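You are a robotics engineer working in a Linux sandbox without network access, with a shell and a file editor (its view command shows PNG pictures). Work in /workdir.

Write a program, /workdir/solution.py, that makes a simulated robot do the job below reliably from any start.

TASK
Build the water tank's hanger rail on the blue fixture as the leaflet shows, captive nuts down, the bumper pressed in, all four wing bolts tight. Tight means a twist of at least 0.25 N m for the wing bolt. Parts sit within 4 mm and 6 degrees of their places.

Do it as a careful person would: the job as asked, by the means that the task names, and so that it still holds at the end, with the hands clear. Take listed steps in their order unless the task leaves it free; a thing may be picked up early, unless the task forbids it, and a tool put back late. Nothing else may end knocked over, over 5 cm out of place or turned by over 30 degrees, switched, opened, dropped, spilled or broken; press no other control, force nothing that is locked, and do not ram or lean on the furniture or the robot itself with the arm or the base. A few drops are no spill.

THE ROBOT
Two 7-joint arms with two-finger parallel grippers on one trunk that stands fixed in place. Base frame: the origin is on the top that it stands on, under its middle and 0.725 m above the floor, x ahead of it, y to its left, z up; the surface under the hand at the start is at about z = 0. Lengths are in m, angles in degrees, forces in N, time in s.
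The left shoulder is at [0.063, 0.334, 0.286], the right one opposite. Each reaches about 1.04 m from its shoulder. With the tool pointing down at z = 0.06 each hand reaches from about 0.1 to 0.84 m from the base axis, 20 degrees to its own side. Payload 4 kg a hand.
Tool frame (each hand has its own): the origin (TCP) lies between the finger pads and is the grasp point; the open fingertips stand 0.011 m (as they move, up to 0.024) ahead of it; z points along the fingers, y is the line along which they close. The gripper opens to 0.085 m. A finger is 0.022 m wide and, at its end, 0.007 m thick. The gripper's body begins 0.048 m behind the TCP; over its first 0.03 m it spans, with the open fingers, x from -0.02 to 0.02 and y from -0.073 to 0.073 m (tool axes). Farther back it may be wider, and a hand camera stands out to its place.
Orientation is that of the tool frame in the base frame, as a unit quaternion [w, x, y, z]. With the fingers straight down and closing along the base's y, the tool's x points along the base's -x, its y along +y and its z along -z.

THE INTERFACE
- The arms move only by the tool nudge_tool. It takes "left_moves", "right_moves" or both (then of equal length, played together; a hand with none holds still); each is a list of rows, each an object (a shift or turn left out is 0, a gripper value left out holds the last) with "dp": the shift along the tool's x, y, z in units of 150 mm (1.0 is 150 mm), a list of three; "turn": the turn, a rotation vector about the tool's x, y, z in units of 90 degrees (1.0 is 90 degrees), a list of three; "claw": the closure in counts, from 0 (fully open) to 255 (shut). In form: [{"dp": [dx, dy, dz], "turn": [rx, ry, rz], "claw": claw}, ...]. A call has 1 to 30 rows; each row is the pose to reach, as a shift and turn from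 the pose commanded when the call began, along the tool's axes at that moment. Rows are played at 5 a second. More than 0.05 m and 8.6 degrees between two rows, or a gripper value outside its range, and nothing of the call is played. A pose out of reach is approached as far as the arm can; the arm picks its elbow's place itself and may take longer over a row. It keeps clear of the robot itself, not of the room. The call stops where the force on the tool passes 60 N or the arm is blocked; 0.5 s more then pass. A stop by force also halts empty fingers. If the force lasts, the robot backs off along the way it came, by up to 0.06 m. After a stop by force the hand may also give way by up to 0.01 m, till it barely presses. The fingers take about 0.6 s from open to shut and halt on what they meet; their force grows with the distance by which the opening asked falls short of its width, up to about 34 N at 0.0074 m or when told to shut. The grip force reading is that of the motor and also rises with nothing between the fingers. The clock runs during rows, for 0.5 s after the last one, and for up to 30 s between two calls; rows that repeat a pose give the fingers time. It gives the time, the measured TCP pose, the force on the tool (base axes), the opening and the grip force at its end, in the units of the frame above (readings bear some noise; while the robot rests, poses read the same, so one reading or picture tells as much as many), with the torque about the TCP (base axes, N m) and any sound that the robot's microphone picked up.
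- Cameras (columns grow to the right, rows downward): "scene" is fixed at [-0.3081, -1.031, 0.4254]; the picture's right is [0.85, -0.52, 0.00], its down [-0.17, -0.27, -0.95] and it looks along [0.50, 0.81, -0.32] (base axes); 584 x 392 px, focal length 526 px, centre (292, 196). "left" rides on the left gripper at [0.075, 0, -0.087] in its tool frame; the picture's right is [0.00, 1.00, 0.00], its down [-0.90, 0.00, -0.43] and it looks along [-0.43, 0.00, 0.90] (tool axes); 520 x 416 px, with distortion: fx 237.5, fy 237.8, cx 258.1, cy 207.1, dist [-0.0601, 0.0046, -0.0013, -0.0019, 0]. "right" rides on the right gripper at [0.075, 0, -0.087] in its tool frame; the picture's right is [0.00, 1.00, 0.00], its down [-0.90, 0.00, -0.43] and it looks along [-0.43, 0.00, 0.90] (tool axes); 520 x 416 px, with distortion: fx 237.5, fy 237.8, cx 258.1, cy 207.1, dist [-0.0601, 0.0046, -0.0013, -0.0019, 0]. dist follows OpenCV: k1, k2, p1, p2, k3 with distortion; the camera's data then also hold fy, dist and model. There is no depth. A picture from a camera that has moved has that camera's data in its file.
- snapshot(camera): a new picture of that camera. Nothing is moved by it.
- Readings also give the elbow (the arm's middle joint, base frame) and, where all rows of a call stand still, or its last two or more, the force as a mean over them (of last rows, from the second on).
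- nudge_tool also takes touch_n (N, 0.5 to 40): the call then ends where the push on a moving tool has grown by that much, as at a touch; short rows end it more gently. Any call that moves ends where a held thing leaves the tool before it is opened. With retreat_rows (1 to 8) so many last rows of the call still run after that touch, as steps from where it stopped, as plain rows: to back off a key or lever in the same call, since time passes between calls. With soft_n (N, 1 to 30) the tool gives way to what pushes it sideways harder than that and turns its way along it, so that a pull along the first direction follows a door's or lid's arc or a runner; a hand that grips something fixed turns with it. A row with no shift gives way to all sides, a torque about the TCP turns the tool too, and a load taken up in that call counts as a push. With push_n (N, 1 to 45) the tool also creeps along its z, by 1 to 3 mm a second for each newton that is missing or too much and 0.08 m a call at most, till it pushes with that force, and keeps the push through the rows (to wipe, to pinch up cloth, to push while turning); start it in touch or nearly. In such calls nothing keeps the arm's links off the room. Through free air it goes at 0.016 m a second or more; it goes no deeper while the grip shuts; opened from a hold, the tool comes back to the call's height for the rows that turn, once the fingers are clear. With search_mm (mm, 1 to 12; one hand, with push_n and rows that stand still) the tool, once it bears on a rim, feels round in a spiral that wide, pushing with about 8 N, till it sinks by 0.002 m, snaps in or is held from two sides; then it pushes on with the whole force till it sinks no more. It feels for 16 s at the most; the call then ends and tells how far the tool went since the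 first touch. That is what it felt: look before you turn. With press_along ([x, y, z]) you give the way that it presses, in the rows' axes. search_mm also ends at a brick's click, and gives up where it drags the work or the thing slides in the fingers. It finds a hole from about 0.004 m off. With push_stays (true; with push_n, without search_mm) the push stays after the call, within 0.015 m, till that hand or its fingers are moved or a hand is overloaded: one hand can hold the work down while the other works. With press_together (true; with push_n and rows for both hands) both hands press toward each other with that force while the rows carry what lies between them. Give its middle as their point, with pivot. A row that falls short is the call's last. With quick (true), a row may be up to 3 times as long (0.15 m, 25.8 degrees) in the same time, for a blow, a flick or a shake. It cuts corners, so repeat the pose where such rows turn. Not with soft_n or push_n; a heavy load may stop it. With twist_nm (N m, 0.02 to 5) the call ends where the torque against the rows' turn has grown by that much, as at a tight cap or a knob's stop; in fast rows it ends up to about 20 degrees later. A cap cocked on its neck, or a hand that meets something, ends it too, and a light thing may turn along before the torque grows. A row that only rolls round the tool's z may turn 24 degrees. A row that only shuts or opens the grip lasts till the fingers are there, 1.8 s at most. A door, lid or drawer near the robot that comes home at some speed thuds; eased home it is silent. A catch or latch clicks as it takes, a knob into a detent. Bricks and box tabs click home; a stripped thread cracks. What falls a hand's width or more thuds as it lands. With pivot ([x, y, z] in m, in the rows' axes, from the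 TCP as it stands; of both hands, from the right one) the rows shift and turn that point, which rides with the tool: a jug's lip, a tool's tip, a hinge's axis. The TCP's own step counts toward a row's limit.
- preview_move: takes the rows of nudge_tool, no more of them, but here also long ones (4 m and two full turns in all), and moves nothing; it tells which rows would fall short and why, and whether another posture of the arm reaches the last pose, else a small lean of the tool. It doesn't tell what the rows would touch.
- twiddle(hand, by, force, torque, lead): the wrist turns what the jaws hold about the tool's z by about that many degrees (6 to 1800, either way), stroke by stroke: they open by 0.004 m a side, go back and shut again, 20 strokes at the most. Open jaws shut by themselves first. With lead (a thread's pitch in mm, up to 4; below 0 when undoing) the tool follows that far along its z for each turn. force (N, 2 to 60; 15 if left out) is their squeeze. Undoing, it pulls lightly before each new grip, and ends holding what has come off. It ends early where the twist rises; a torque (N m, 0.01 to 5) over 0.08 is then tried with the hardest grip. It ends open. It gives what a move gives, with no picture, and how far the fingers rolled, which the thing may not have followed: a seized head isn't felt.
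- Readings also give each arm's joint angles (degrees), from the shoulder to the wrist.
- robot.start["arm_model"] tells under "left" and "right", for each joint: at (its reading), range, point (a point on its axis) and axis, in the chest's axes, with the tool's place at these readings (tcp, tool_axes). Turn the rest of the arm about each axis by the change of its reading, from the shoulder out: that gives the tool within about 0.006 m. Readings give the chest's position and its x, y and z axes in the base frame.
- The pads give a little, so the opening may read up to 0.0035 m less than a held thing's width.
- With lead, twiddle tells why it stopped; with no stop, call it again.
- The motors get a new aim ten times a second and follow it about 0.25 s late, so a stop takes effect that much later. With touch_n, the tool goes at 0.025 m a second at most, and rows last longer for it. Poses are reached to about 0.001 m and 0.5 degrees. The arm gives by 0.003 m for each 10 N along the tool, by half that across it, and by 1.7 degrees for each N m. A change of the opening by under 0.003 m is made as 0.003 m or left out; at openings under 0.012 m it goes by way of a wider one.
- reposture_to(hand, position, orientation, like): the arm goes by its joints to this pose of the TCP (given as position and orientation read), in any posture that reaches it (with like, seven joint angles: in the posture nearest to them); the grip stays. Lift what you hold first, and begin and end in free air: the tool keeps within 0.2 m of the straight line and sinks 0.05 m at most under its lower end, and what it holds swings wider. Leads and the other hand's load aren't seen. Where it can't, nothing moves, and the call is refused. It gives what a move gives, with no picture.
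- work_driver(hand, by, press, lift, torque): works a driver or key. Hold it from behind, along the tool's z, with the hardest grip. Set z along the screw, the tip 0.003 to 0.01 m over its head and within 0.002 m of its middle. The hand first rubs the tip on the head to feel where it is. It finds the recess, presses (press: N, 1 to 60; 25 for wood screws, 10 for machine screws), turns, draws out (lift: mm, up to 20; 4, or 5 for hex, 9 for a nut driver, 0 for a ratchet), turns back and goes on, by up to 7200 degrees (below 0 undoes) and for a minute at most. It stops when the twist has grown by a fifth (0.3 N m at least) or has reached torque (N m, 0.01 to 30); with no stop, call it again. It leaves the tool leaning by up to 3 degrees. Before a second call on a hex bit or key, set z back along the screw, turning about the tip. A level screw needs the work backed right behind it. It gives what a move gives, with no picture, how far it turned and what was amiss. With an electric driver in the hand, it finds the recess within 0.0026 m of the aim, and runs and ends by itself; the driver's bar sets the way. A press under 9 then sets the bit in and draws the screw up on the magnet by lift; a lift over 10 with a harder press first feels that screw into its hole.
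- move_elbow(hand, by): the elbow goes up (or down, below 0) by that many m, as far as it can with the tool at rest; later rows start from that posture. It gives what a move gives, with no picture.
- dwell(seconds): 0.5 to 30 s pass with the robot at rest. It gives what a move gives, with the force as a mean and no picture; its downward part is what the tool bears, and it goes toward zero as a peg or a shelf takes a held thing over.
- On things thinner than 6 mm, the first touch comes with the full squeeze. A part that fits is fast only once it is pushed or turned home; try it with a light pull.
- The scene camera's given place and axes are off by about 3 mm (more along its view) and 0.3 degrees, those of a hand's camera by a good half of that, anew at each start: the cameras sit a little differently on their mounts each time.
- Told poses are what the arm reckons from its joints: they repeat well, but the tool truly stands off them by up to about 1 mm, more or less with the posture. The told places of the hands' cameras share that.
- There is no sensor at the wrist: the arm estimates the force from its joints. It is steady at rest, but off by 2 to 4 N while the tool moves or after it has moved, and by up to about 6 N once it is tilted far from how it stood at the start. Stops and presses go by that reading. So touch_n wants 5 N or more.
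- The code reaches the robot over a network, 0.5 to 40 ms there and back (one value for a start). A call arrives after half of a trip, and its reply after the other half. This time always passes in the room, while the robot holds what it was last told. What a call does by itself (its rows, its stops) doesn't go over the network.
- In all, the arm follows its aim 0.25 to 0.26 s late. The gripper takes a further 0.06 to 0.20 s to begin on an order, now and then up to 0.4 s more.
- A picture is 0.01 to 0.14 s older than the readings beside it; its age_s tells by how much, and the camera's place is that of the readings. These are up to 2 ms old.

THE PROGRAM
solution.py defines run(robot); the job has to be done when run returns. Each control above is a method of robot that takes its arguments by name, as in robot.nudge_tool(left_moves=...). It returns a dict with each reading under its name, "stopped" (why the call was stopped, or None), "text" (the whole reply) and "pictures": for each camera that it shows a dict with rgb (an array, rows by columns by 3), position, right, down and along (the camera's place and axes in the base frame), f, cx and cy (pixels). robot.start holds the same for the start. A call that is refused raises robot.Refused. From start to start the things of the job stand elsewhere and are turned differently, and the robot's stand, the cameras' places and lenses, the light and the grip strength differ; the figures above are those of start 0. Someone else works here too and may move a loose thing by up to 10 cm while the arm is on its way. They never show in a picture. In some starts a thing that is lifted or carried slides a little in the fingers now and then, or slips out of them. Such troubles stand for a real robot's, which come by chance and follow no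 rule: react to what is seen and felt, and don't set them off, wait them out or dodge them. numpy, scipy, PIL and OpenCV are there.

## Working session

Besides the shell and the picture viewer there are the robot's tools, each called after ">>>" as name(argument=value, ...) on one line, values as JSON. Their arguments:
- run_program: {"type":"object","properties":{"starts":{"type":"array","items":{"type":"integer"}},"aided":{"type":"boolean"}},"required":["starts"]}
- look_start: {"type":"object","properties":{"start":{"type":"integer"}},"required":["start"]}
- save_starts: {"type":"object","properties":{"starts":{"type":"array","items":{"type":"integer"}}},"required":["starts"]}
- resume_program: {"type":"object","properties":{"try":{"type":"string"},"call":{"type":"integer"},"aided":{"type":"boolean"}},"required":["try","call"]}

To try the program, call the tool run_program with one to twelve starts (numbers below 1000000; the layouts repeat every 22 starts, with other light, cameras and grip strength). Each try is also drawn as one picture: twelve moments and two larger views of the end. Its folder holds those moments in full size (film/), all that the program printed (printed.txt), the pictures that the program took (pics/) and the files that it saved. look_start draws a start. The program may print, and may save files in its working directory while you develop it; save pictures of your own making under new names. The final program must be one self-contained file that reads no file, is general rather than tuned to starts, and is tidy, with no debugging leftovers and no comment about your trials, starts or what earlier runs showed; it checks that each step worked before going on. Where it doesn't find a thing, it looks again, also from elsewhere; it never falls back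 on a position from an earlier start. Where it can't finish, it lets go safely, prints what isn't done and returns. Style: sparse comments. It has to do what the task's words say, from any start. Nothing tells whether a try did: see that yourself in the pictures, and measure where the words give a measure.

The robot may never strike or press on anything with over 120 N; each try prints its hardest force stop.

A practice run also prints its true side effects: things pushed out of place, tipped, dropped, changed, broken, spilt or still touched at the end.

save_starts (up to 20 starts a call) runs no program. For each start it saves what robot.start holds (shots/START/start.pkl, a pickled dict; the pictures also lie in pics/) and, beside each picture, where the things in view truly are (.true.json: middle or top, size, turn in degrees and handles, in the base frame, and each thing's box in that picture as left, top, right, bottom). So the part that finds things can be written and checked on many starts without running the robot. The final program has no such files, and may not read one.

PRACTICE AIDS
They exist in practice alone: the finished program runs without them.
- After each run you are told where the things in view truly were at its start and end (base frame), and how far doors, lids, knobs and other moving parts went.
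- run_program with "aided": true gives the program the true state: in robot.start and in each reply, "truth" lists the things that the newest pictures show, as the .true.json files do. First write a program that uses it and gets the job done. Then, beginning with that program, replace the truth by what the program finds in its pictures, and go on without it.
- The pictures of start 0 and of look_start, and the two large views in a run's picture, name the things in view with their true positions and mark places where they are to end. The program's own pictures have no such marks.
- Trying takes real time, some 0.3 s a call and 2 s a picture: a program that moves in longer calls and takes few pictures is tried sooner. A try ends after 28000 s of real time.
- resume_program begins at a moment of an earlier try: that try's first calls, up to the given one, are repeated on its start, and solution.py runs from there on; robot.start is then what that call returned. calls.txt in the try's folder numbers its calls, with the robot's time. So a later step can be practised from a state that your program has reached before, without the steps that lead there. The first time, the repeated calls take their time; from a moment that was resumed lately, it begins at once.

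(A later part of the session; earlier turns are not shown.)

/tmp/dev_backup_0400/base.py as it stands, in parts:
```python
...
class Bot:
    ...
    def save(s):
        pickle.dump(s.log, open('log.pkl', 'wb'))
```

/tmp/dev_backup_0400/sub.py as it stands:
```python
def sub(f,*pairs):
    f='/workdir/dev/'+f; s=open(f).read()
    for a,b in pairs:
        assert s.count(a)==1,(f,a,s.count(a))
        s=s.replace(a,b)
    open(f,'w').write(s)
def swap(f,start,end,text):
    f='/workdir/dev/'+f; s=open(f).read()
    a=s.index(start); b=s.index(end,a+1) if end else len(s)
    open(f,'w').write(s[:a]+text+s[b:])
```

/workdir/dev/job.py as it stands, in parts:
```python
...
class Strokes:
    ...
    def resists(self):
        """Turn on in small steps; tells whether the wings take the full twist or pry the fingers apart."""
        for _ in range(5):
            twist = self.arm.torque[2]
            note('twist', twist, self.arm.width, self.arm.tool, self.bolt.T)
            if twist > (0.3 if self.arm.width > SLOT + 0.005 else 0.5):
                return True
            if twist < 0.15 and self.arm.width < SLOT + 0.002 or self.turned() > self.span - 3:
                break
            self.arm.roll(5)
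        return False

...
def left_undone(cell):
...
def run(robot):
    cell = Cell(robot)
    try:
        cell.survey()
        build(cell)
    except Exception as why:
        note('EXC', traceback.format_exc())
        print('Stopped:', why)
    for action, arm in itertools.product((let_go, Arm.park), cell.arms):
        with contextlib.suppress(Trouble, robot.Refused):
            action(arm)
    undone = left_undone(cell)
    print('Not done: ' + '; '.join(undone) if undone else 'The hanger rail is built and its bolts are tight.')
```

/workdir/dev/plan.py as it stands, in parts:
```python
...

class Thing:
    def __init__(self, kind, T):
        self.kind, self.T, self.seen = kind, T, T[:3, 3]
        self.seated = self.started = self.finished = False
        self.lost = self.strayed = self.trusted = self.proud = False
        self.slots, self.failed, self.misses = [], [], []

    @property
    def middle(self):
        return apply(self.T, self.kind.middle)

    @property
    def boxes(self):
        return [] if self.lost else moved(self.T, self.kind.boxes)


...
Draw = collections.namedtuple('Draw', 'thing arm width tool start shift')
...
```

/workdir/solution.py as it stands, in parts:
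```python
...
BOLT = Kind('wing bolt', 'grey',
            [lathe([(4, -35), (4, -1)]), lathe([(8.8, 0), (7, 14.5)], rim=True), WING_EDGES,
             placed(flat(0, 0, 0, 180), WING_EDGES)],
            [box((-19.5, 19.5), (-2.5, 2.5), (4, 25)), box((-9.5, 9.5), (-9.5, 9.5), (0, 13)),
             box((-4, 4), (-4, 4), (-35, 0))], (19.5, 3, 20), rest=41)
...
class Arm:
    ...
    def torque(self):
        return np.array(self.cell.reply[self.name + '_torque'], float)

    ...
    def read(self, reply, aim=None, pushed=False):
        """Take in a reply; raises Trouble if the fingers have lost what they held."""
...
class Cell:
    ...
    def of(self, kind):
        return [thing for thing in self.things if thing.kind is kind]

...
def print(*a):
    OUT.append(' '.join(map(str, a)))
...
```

```bash
cd /workdir; python3 - <<'E'
exec(open('/workdir/dev/sub.py').read())
sub('job.py',
 ("""            twist = self.arm.torque[2]
""", """            twist = self.bolt.twist = self.arm.torque[2]
"""),
 ("""    undone = left_undone(cell)
    print('Not done: ' + '; '.join(undone) if undone else 'The hanger rail is built and its bolts are tight.')
""", """    undone = left_undone(cell)
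    if undone:
        print('Not done:', '; '.join(undone))
    else:
        twists = ', '.join(f'{bolt.twist:.2f}' for bolt in cell.of(BOLT))
        print(f'The hanger rail is built; its wing bolts took {twists} N m.')
"""))
sub('plan.py', ("        self.slots, self.failed, self.misses = [], [], []\n", "        self.slots, self.failed, self.misses = [], [], []\n        self.twist = 0.0\n"),
 ("class Thing:\n", 'class Thing:\n    """A thing on the table: where it is thought to be, and how far the work on it has come."""\n\n'))
s=open('/workdir/dev/kin.py').read()
open('/workdir/dev/kin.py','w').write('''"""Builds the water tank's hanger rail on the blue fixture.

The hand cameras find the parts by their edges. They are stacked in the leaflet's order, each checked in a
picture; a part that has been moved or has slipped is searched for and taken up again.
"""
''' + s)
E
sed -i 's/^            twist = self.bolt.twist = self.arm.torque\[2\]/            felt = self.bolt.twist = self.arm.torque[2]/; s/note(.twist., twist,/note("twist", felt,/; s/            if twist > (0.3 if/            if felt > (0.3 if/; s/            if twist < 0.15 and/            if felt < 0.15 and/' dev/job.py; grep -n "def resists" -A12 dev/job.py; python3 dev/fin.py; python3 -c "import solution"; rm -rf __pycache__; cp solution.py /tmp/final_v1.py; grep -n "#" solution.py | cut -c1-150
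```

```text
469:    def resists(self):
470-        """Turn on in small steps; tells whether the wings take the full twist or pry the fingers apart."""
471-        for _ in range(5):
472-            felt = self.bolt.twist = self.arm.torque[2]
473-            note("twist", felt, self.arm.width, self.arm.tool, self.bolt.T)
474-            if felt > (0.3 if self.arm.width > SLOT + 0.005 else 0.5):
475-                return True
476-            if felt < 0.15 and self.arm.width < SLOT + 0.002 or self.turned() > self.span - 3:
477-                break
478-            self.arm.roll(5)
479-        return False
480-
481-    def run_down(self, most):
undefined set()
2165 lines
24:# ---------------------------------------------------------------- poses
89:# ---------------------------------------------------------------- kinematics
167:# ---------------------------------------------------------------- solids
257:# ---------------------------------------------------------------- shapes
258:# An edge sample is four rows: its place, the normals of the two faces that meet
259:# there, and a flag for rims, which count also where they are no outline.
416:# ---------------------------------------------------------------- pictures
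662:# ---------------------------------------------------------------- search for a part that may lie any way
828:# ---------------------------------------------------------------- arms
900:            # Rows count from the commanded pose; after a stop or a push only the reading tells where that is.
1129:# ---------------------------------------------------------------- planning
1197:# Grips for a part that lies the wrong way up; they leave room for the other hand.
1373:# ---------------------------------------------------------------- the work place
1574:# ---------------------------------------------------------------- handling
1576:# The leaflet's steps: the kind, its places along the fixture and the height of its seat; then how far above the
1577:# seat it first meets something, is let go, and may still be let go if it catches (mm).
```

>>> run_program(starts=[200,201,202,203,204,205])

```text
start 200: the program ran to its end; ended at 1626 s after 841 calls; force stops 0; side effects: none; picture: runs/055_start200/film.png
truly, at the start (base frame, m): welded anchor plate middle [0.102, 0.588, 0.021], turned -119.0 degrees; welded anchor plate middle [0.058, 0.509, 0.021], turned -119.0 degrees; welded anchor plate middle [0.172, 0.549, 0.021], turned -119.0 degrees; welded anchor plate middle [0.128, 0.47, 0.021], turned -119.0 degrees; channel rail middle [0.311, 0.176, 0.009], turned -87.0 degrees; rubber pad middle [0.302, 0.437, 0.004], turned -67.0 degrees; strap bracket middle [0.298, -0.088, 0.017], turned -93.0 degrees; rubber pad middle [0.409, 0.392, 0.004], turned -89.0 degrees; strap bracket middle [0.394, -0.066, 0.017], turned -89.0 degrees; flanged bush middle [0.159, -0.066, 0.03], turned -92.0 degrees; flanged bush middle [0.157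, -0.12, 0.03], turned -92.0 degrees; flanged bush middle [0.156, -0.174, 0.03], turned -92.0 degrees; flanged bush middle [0.154, -0.227, 0.03], turned -92.0 degrees; wing bolt middle [0.221, -0.067, 0.036], turned -92.0 degrees; wing bolt middle [0.219, -0.121, 0.036], turned -92.0 degrees; wing bolt middle [0.218, -0.175, 0.036], turned -92.0 degrees
truly, at the end (base frame, m): channel rail middle [0.21, 0.215, 0.04], turned -90.0 degrees; rubber pad middle [0.21, 0.125, 0.053], turned 90.0 degrees; strap bracket middle [0.21, 0.305, 0.074], turned 89.0 degrees; rubber pad middle [0.21, 0.305, 0.053], turned -91.0 degrees; strap bracket middle [0.21, 0.125, 0.074], turned -90.0 degrees; flanged bush middle [0.21, 0.26, 0.06], turned -52.0 degrees; flanged bush middle [0.21, 0.08, 0.06], turned -102.0 degrees; flanged bush middle [0.21, 0.169, 0.06], turned -132.0 degrees; wing bolt middle [0.21, 0.169, 0.064], turned -131.0 degrees; wing bolt middle [0.21, 0.26, 0.064], turned -59.0 degrees; wing bolt middle [0.209, 0.35, 0.064], turned 95.0 degrees; wing bolt middle [0.21, 0.08, 0.064], turned -156.0 degrees; rubber bumper middle [0.21, 0.215, 0.054], turned 29.0 degrees; parts board middle [0.115, 0.529, 0.012], turned -119.0 degrees; parts board middle [0.391, -0.206, 0.008], turned -75.0 degrees; carton of hose clips middle [0.565, -0.205, 0.055], turned -85.0 degrees
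The hanger rail is built; its wing bolts took 0.57, 0.56, 1.00, 0.60 N m.

start 201: the program ran to its end; ended at 1603 s after 868 calls; force stops 0; side effects: none; picture: runs/055_start201/film.png
truly, at the start (base frame, m): welded anchor plate middle [0.112, 0.197, 0.021], turned -88.0 degrees; welded anchor plate middle [0.115, 0.107, 0.021], turned -88.0 degrees; welded anchor plate middle [0.192, 0.199, 0.021], turned -88.0 degrees; channel rail middle [0.336, -0.203, 0.009], turned -93.0 degrees; rubber pad middle [0.32, 0.104, 0.004], turned -100.0 degrees; strap bracket middle [0.302, -0.463, 0.017], turned -66.0 degrees; rubber pad middle [0.43, 0.139, 0.004], turned -108.0 degrees; strap bracket middle [0.421, -0.477, 0.017], turned -85.0 degrees; flanged bush middle [0.113, -0.436, 0.03], turned -106.0 degrees; flanged bush middle [0.099, -0.488, 0.03], turned -106.0 degrees; flanged bush middle [0.084, -0.54, 0.03], turned -106.0 degrees; flanged bush middle [0.07, -0.592, 0.03], turned -106.0 degrees; wing bolt middle [0.173, -0.453, 0.036], turned -106.0 degrees; wing bolt middle [0.159, -0.505, 0.036], turned -106.0 degrees; wing bolt middle [0.144, -0.557, 0.036], turned -106.0 degrees; wing bolt middle [0.13, -0.609, 0.036], turned -106.0 degrees
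truly, at the end (base frame, m): channel rail middle [0.21, -0.185, 0.04], turned -90.0 degrees; rubber pad middle [0.21, -0.095, 0.053], turned -90.0 degrees; strap bracket middle [0.209, -0.274, 0.074], turned -90.0 degrees; rubber pad middle [0.209, -0.275, 0.053], turned -90.0 degrees; strap bracket middle [0.21, -0.095, 0.074], turned -90.0 degrees; flanged bush middle [0.21, -0.319, 0.06], turned -103.0 degrees; flanged bush middle [0.21, -0.23, 0.06], turned -46.0 degrees; flanged bush middle [0.21, -0.14, 0.06], turned -14.0 degrees; wing bolt middle [0.21, -0.231, 0.064], turned -38.0 degrees; wing bolt middle [0.21, -0.32, 0.064], turned -30.0 degrees; wing bolt middle [0.21, -0.14, 0.064], turned -60.0 degrees; rubber bumper middle [0.21, -0.185, 0.054], turned 67.0 degrees; parts board middle [0.12, -0.522, 0.015], turned -105.0 degrees; carton of tank straps middle [0.565, 0.225, 0.05], turned -92.0 degrees; parts board middle [0.154, 0.153, 0.012], turned -88.0 degrees; parts board middle [0.425, -0.608, 0.008], turned -98.0 degrees
The hanger rail is built; its wing bolts took 0.61, 0.72, 0.75, 0.95 N m.

start 202: the program ran to its end; ended at 2151 s after 1011 calls; force stops 0; side effects: none; picture: runs/055_start202/film.png
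truly, at the start (base frame, m): welded anchor plate middle [0.222, 0.572, 0.021], turned -99.0 degrees; welded anchor plate middle [0.208, 0.483, 0.021], turned -99.0 degrees; channel rail middle [0.307, 0.249, 0.009], turned -86.0 degrees; rubber pad middle [0.319, 0.528, 0.004], turned -76.0 degrees; strap bracket middle [0.331, -0.067, 0.017], turned -73.0 degrees; rubber pad middle [0.416, 0.525, 0.004], turned -116.0 degrees; strap bracket middle [0.421, -0.109, 0.017], turned -82.0 degrees; flanged bush middle [0.175, -0.054, 0.03], turned -101.0 degrees; flanged bush middle [0.165, -0.107, 0.03], turned -101.0 degrees; flanged bush middle [0.155, -0.16, 0.03], turned -101.0 degrees; flanged bush middle [0.145, -0.213, 0.03], turned -101.0 degrees; wing bolt middle [0.236, -0.066, 0.036], turned -101.0 degrees; wing bolt middle [0.226, -0.119, 0.036], turned -101.0 degrees; wing bolt middle [0.216, -0.172, 0.036], turned -101.0 degrees; wing bolt middle [0.206, -0.225, 0.036], turned -101.0 degrees; rubber bumper middle [0.335, -0.188, 0.021], turned -102.0 degrees
truly, at the end (base frame, m): channel rail middle [0.21, 0.215, 0.04], turned -90.0 degrees; rubber pad middle [0.21, 0.305, 0.053], turned -91.0 degrees; strap bracket middle [0.209, 0.125, 0.074], turned -91.0 degrees; rubber pad middle [0.209, 0.125, 0.053], turned -90.0 degrees; strap bracket middle [0.21, 0.305, 0.074], turned -90.0 degrees; flanged bush middle [0.21, 0.26, 0.06], turned -163.0 degrees; flanged bush middle [0.21, 0.17, 0.06], turned -106.0 degrees; flanged bush middle [0.209, 0.079, 0.06], turned -108.0 degrees; wing bolt middle [0.21, 0.26, 0.064], turned -171.0 degrees; wing bolt middle [0.21, 0.17, 0.064], turned -87.0 degrees; wing bolt middle [0.209, 0.079, 0.064], turned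 -86.0 degrees; wing bolt middle [0.21, 0.349, 0.064], turned 131.0 degrees; rubber bumper middle [0.21, 0.215, 0.054], turned -101.0 degrees; parts board middle [0.176, 0.533, 0.012], turned -99.0 degrees; parts board middle [0.336, -0.188, 0.008], turned -102.0 degrees
Trying again: a plate slipped from the fingers
Trying again: a bush does not lie right
Trying again: a wing bolt slipped from the fingers
Trying again: a place could not be looked at
The hanger rail is built; its wing bolts took 0.55, 0.56, 0.65, 0.78 N m.

start 203: the program ran to its end; ended at 1885 s after 977 calls; force stops 0; side effects: none; picture: runs/055_start203/film.png
truly, at the start (base frame, m): welded anchor plate middle [0.14, 0.171, 0.021], turned -85.0 degrees; welded anchor plate middle [0.147, 0.081, 0.021], turned -85.0 degrees; welded anchor plate middle [0.219, 0.177, 0.021], turned -85.0 degrees; welded anchor plate middle [0.226, 0.087, 0.021], turned -85.0 degrees; channel rail middle [0.314, -0.168, 0.009], turned -85.0 degrees; rubber pad middle [0.328, 0.1, 0.004], turned -92.0 degrees; strap bracket middle [0.338, -0.482, 0.017], turned -92.0 degrees; rubber pad middle [0.44, 0.152, 0.004], turned -88.0 degrees; strap bracket middle [0.417, -0.499, 0.017], turned -109.0 degrees; flanged bush middle [0.139, -0.437, 0.03], turned -78.0 degrees; flanged bush middle [0.15, -0.49, 0.03], turned -78.0 degrees; flanged bush middle [0.161, -0.543, 0.03], turned -78.0 degrees; flanged bush middle [0.172, -0.596, 0.03], turned -78.0 degrees; wing bolt middle [0.2, -0.425, 0.036], turned -78.0 degrees; wing bolt middle [0.211, -0.478, 0.036], turned -78.0 degrees; wing bolt middle [0.222, -0.531, 0.036], turned -78.0 degrees
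truly, at the end (base frame, m): channel rail middle [0.21, -0.186, 0.04], turned -90.0 degrees; rubber pad middle [0.21, -0.095, 0.053], turned -90.0 degrees; strap bracket middle [0.21, -0.275, 0.074], turned -90.0 degrees; rubber pad middle [0.21, -0.275, 0.053], turned -90.0 degrees; strap bracket middle [0.21, -0.095, 0.074], turned -90.0 degrees; flanged bush middle [0.21, -0.32, 0.06], turned -105.0 degrees; flanged bush middle [0.21, -0.231, 0.06], turned -45.0 degrees; flanged bush middle [0.21, -0.14, 0.06], turned -19.0 degrees; wing bolt middle [0.209, -0.32, 0.064], turned -143.0 degrees; wing bolt middle [0.211, -0.23, 0.064], turned 11.0 degrees; wing bolt middle [0.21, -0.14, 0.064], turned -55.0 degrees; wing bolt middle [0.21, -0.05, 0.064], turned 27.0 degrees; rubber bumper middle [0.21, -0.186, 0.054], turned 68.0 degrees; parts board middle [0.184, -0.511, 0.015], turned -78.0 degrees; parts board middle [0.306, -0.627, 0.008], turned -113.0 degrees; carton of tank straps middle [0.565, 0.225, 0.05], turned -92.0 degrees
Trying again: a bush does not lie right
Trying again: a bush does not lie right
The hanger rail is built; its wing bolts took 0.66, 0.75, 0.67, 0.73 N m.

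start 204: the program ran to its end; ended at 1796 s after 894 calls; force stops 0; side effects: none; picture: runs/055_start204/film.png
truly, at the start (base frame, m): welded anchor plate middle [0.102, 0.577, 0.021], turned -62.0 degrees; welded anchor plate middle [0.173, 0.615, 0.021], turned -62.0 degrees; channel rail middle [0.314, 0.252, 0.009], turned -95.0 degrees; rubber pad middle [0.328, 0.542, 0.004], turned -85.0 degrees; strap bracket middle [0.312, -0.045, 0.017], turned -104.0 degrees; rubber pad middle [0.397, 0.537, 0.004], turned -93.0 degrees; strap bracket middle [0.435, -0.096, 0.017], turned -77.0 degrees; flanged bush middle [0.173, -0.023, 0.03], turned -108.0 degrees; flanged bush middle [0.156, -0.074, 0.03], turned -108.0 degrees; flanged bush middle [0.14, -0.125, 0.03], turned -108.0 degrees; flanged bush middle [0.123, -0.177, 0.03], turned -108.0 degrees; wing bolt middle [0.232, -0.042, 0.036], turned -108.0 degrees; wing bolt middle [0.215, -0.093, 0.036], turned -108.0 degrees; wing bolt middle [0.199, -0.144, 0.036], turned -108.0 degrees; wing bolt middle [0.182, -0.196, 0.036], turned -108.0 degrees; rubber bumper middle [0.349, -0.187, 0.021], turned -80.0 degrees
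truly, at the end (base frame, m): welded anchor plate middle [0.21, 0.17, 0.037], turned 87.0 degrees; channel rail middle [0.21, 0.215, 0.04], turned -90.0 degrees; rubber pad middle [0.209, 0.125, 0.053], turned -91.0 degrees; strap bracket middle [0.21, 0.304, 0.074], turned -90.0 degrees; rubber pad middle [0.21, 0.304, 0.053], turned 90.0 degrees; strap bracket middle [0.209, 0.126, 0.074], turned -91.0 degrees; flanged bush middle [0.211, 0.17, 0.06], turned -136.0 degrees; flanged bush middle [0.21, 0.26, 0.06], turned -174.0 degrees; flanged bush middle [0.211, 0.35, 0.06], turned 150.0 degrees; flanged bush middle [0.208, 0.08, 0.06], turned -80.0 degrees; wing bolt middle [0.21, 0.17, 0.064], turned -147.0 degrees; wing bolt middle [0.21, 0.261, 0.064], turned -176.0 degrees; wing bolt middle [0.211, 0.35, 0.064], turned 127.0 degrees; wing bolt middle [0.209, 0.08, 0.064], turned 150.0 degrees; rubber bumper middle [0.21, 0.215, 0.054], turned -80.0 degrees; parts board middle [0.159, 0.556, 0.012], turned -62.0 degrees
Trying again: a bracket is not where it should be
The hanger rail is built; its wing bolts took 1.30, 0.62, 0.55, 0.84 N m.

start 205: the program ran to its end; ended at 1822 s after 896 calls; force stops 0; side effects: none; picture: runs/055_start205/film.png
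truly, at the start (base frame, m): welded anchor plate middle [0.076, 0.577, 0.021], turned -90.0 degrees; welded anchor plate middle [0.076, 0.487, 0.021], turned -90.0 degrees; channel rail middle [0.359, 0.235, 0.009], turned -89.0 degrees; rubber pad middle [0.347, 0.557, 0.004], turned -92.0 degrees; strap bracket middle [0.307, -0.054, 0.017], turned -77.0 degrees; rubber pad middle [0.43, 0.454, 0.004], turned -92.0 degrees; strap bracket middle [0.403, -0.095, 0.017], turned -101.0 degrees; flanged bush middle [0.141, -0.041, 0.03], turned -101.0 degrees; flanged bush middle [0.13, -0.094, 0.03], turned -101.0 degrees; flanged bush middle [0.119, -0.147, 0.03], turned -101.0 degrees; flanged bush middle [0.109, -0.2, 0.03], turned -101.0 degrees; wing bolt middle [0.201, -0.053, 0.036], turned -101.0 degrees; wing bolt middle [0.191, -0.106, 0.036], turned -101.0 degrees; wing bolt middle [0.18, -0.159, 0.036], turned -101.0 degrees; wing bolt middle [0.17, -0.212, 0.036], turned -101.0 degrees; rubber bumper middle [0.283, -0.247, 0.021], turned -62.0 degrees
truly, at the end (base frame, m): channel rail middle [0.21, 0.215, 0.04], turned -90.0 degrees; rubber pad middle [0.21, 0.125, 0.053], turned 90.0 degrees; strap bracket middle [0.21, 0.125, 0.074], turned -90.0 degrees; rubber pad middle [0.21, 0.305, 0.053], turned -90.0 degrees; strap bracket middle [0.211, 0.305, 0.074], turned 90.0 degrees; flanged bush middle [0.21, 0.26, 0.06], turned -78.0 degrees; flanged bush middle [0.209, 0.08, 0.06], turned -69.0 degrees; flanged bush middle [0.209, 0.17, 0.06], turned -137.0 degrees; wing bolt middle [0.209, 0.26, 0.064], turned -126.0 degrees; wing bolt middle [0.21, 0.35, 0.064], turned 133.0 degrees; wing bolt middle [0.209, 0.08, 0.064], turned -164.0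 degrees; wing bolt middle [0.209, 0.17, 0.064], turned 162.0 degrees; rubber bumper middle [0.21, 0.215, 0.054], turned -62.0 degrees; parts board middle [0.116, 0.532, 0.012], turned -90.0 degrees; parts board middle [0.283, -0.248, 0.008], turned -62.0 degrees; carton of hose clips middle [0.565, -0.205, 0.055], turned -85.0 degrees
Trying again: a bush does not lie right
The hanger rail is built; its wing bolts took 0.69, 1.29, 0.59, 0.76 N m.
```

```bash
cd /workdir; ls runs/055_start201/film runs/055_start201; ls runs/055_start201/pics | tail -4; cat > dev/endv.py <<'E'
import sys, glob
from PIL import Image, ImageDraw
runs = sorted(d for p in sys.argv[1:] for d in glob.glob(f'/workdir/runs/{p}*'))
tiles = []
for d in runs:
    pics = sorted(glob.glob(d + '/pics/*.png'))
    row = Image.new('RGB', (1280, 300))
    film = sorted(glob.glob(d + '/film/*'))
    im = Image.open(d + '/film.png').convert('RGB')
    big = Image.open([f for f in film if f.endswith('png') or f.endswith('jpg')][-1]).convert('RGB')
    W, H = big.size
    row.paste(big.crop((int(W * .25), int(H * .3), int(W * .85), int(H * .7))).resize((560, 280)), (0, 10))
    for k, p in enumerate(pics[-2:]):
        row.paste(Image.open(p).convert('RGB').resize((360, 288)), (560 + 360 * k, 6))
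    ImageDraw.Draw(row).text((4, 12), d[-12:], fill='yellow')
    tiles.append(row)
out = Image.new('RGB', (1280, 300 * len(tiles)))
for k, t in enumerate(tiles): out.paste(t, (0, 300 * k))
out.save('/tmp/a.png')
E
python3 dev/endv.py 055
```

```text
runs/055_start201:
calls.txt
film
film.png
pics
printed.txt
solution.py

runs/055_start201/film:
00_0s.png
01_75s.png
02_129s.png
03_200s.png
04_279s.png
05_393s.png
06_542s.png
07_748s.png
08_1026s.png
09_1200s.png
10_1404s.png
11_1603s.png
844_left.json
844_left.png
847_left.json
847_left.png
```

View /tmp/a.png

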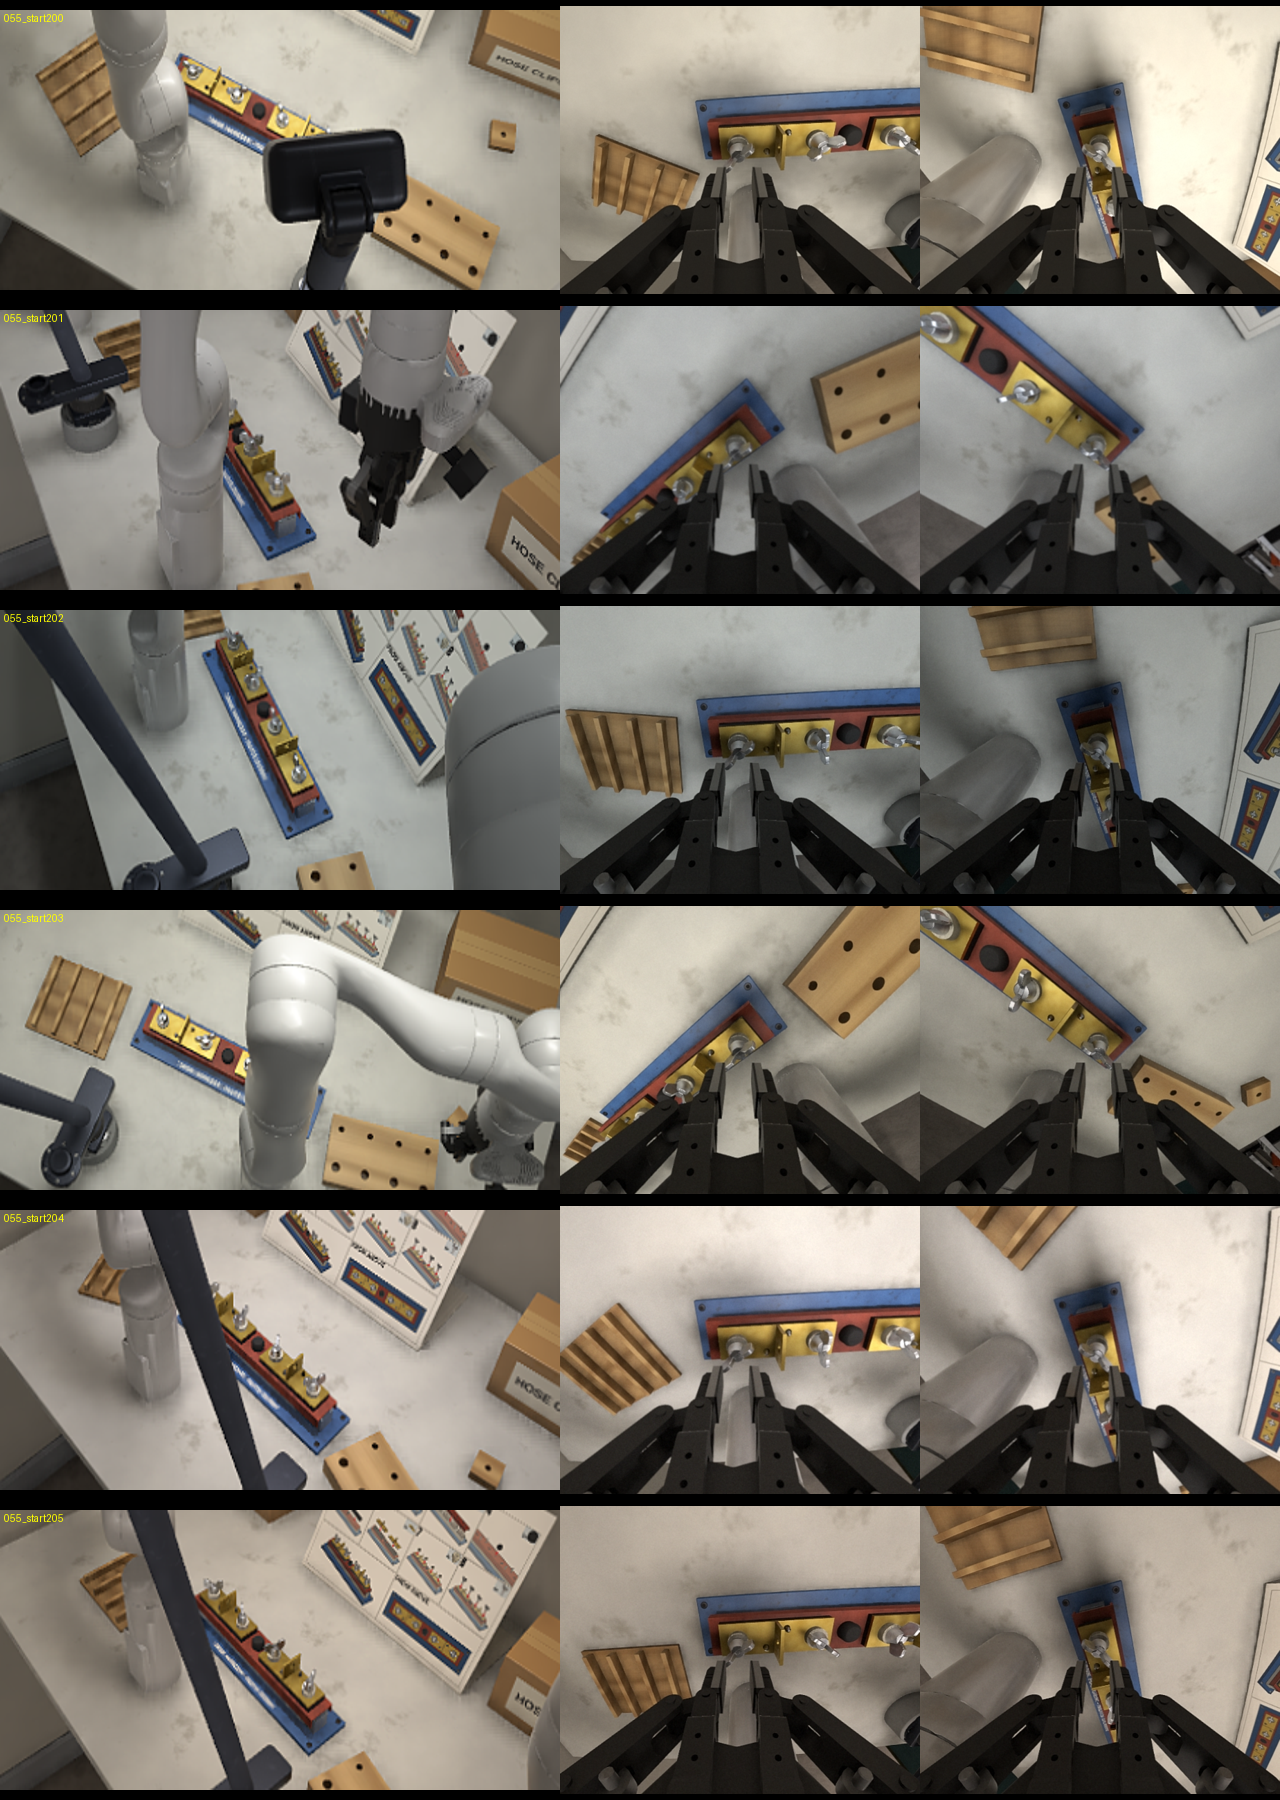

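```bash
cd /workdir; python3 - <<'E'
import glob
from PIL import Image, ImageDraw
pics = sorted(glob.glob('runs/055_start201/pics/*.png'))[-8:]
ims=[Image.open(p).convert('RGB') for p in pics[:6]]
film=sorted(glob.glob('runs/055_start201/film/*.png'))
out=Image.new('RGB',(1560,832))
for k,im in enumerate(ims):
    ImageDraw.Draw(im).text((4,4),pics[k][-14:],fill='red'); out.paste(im,(520*(k%3),416*(k//3)))
out.save('/tmp/a.png')
E
```

```text
(no output)
```

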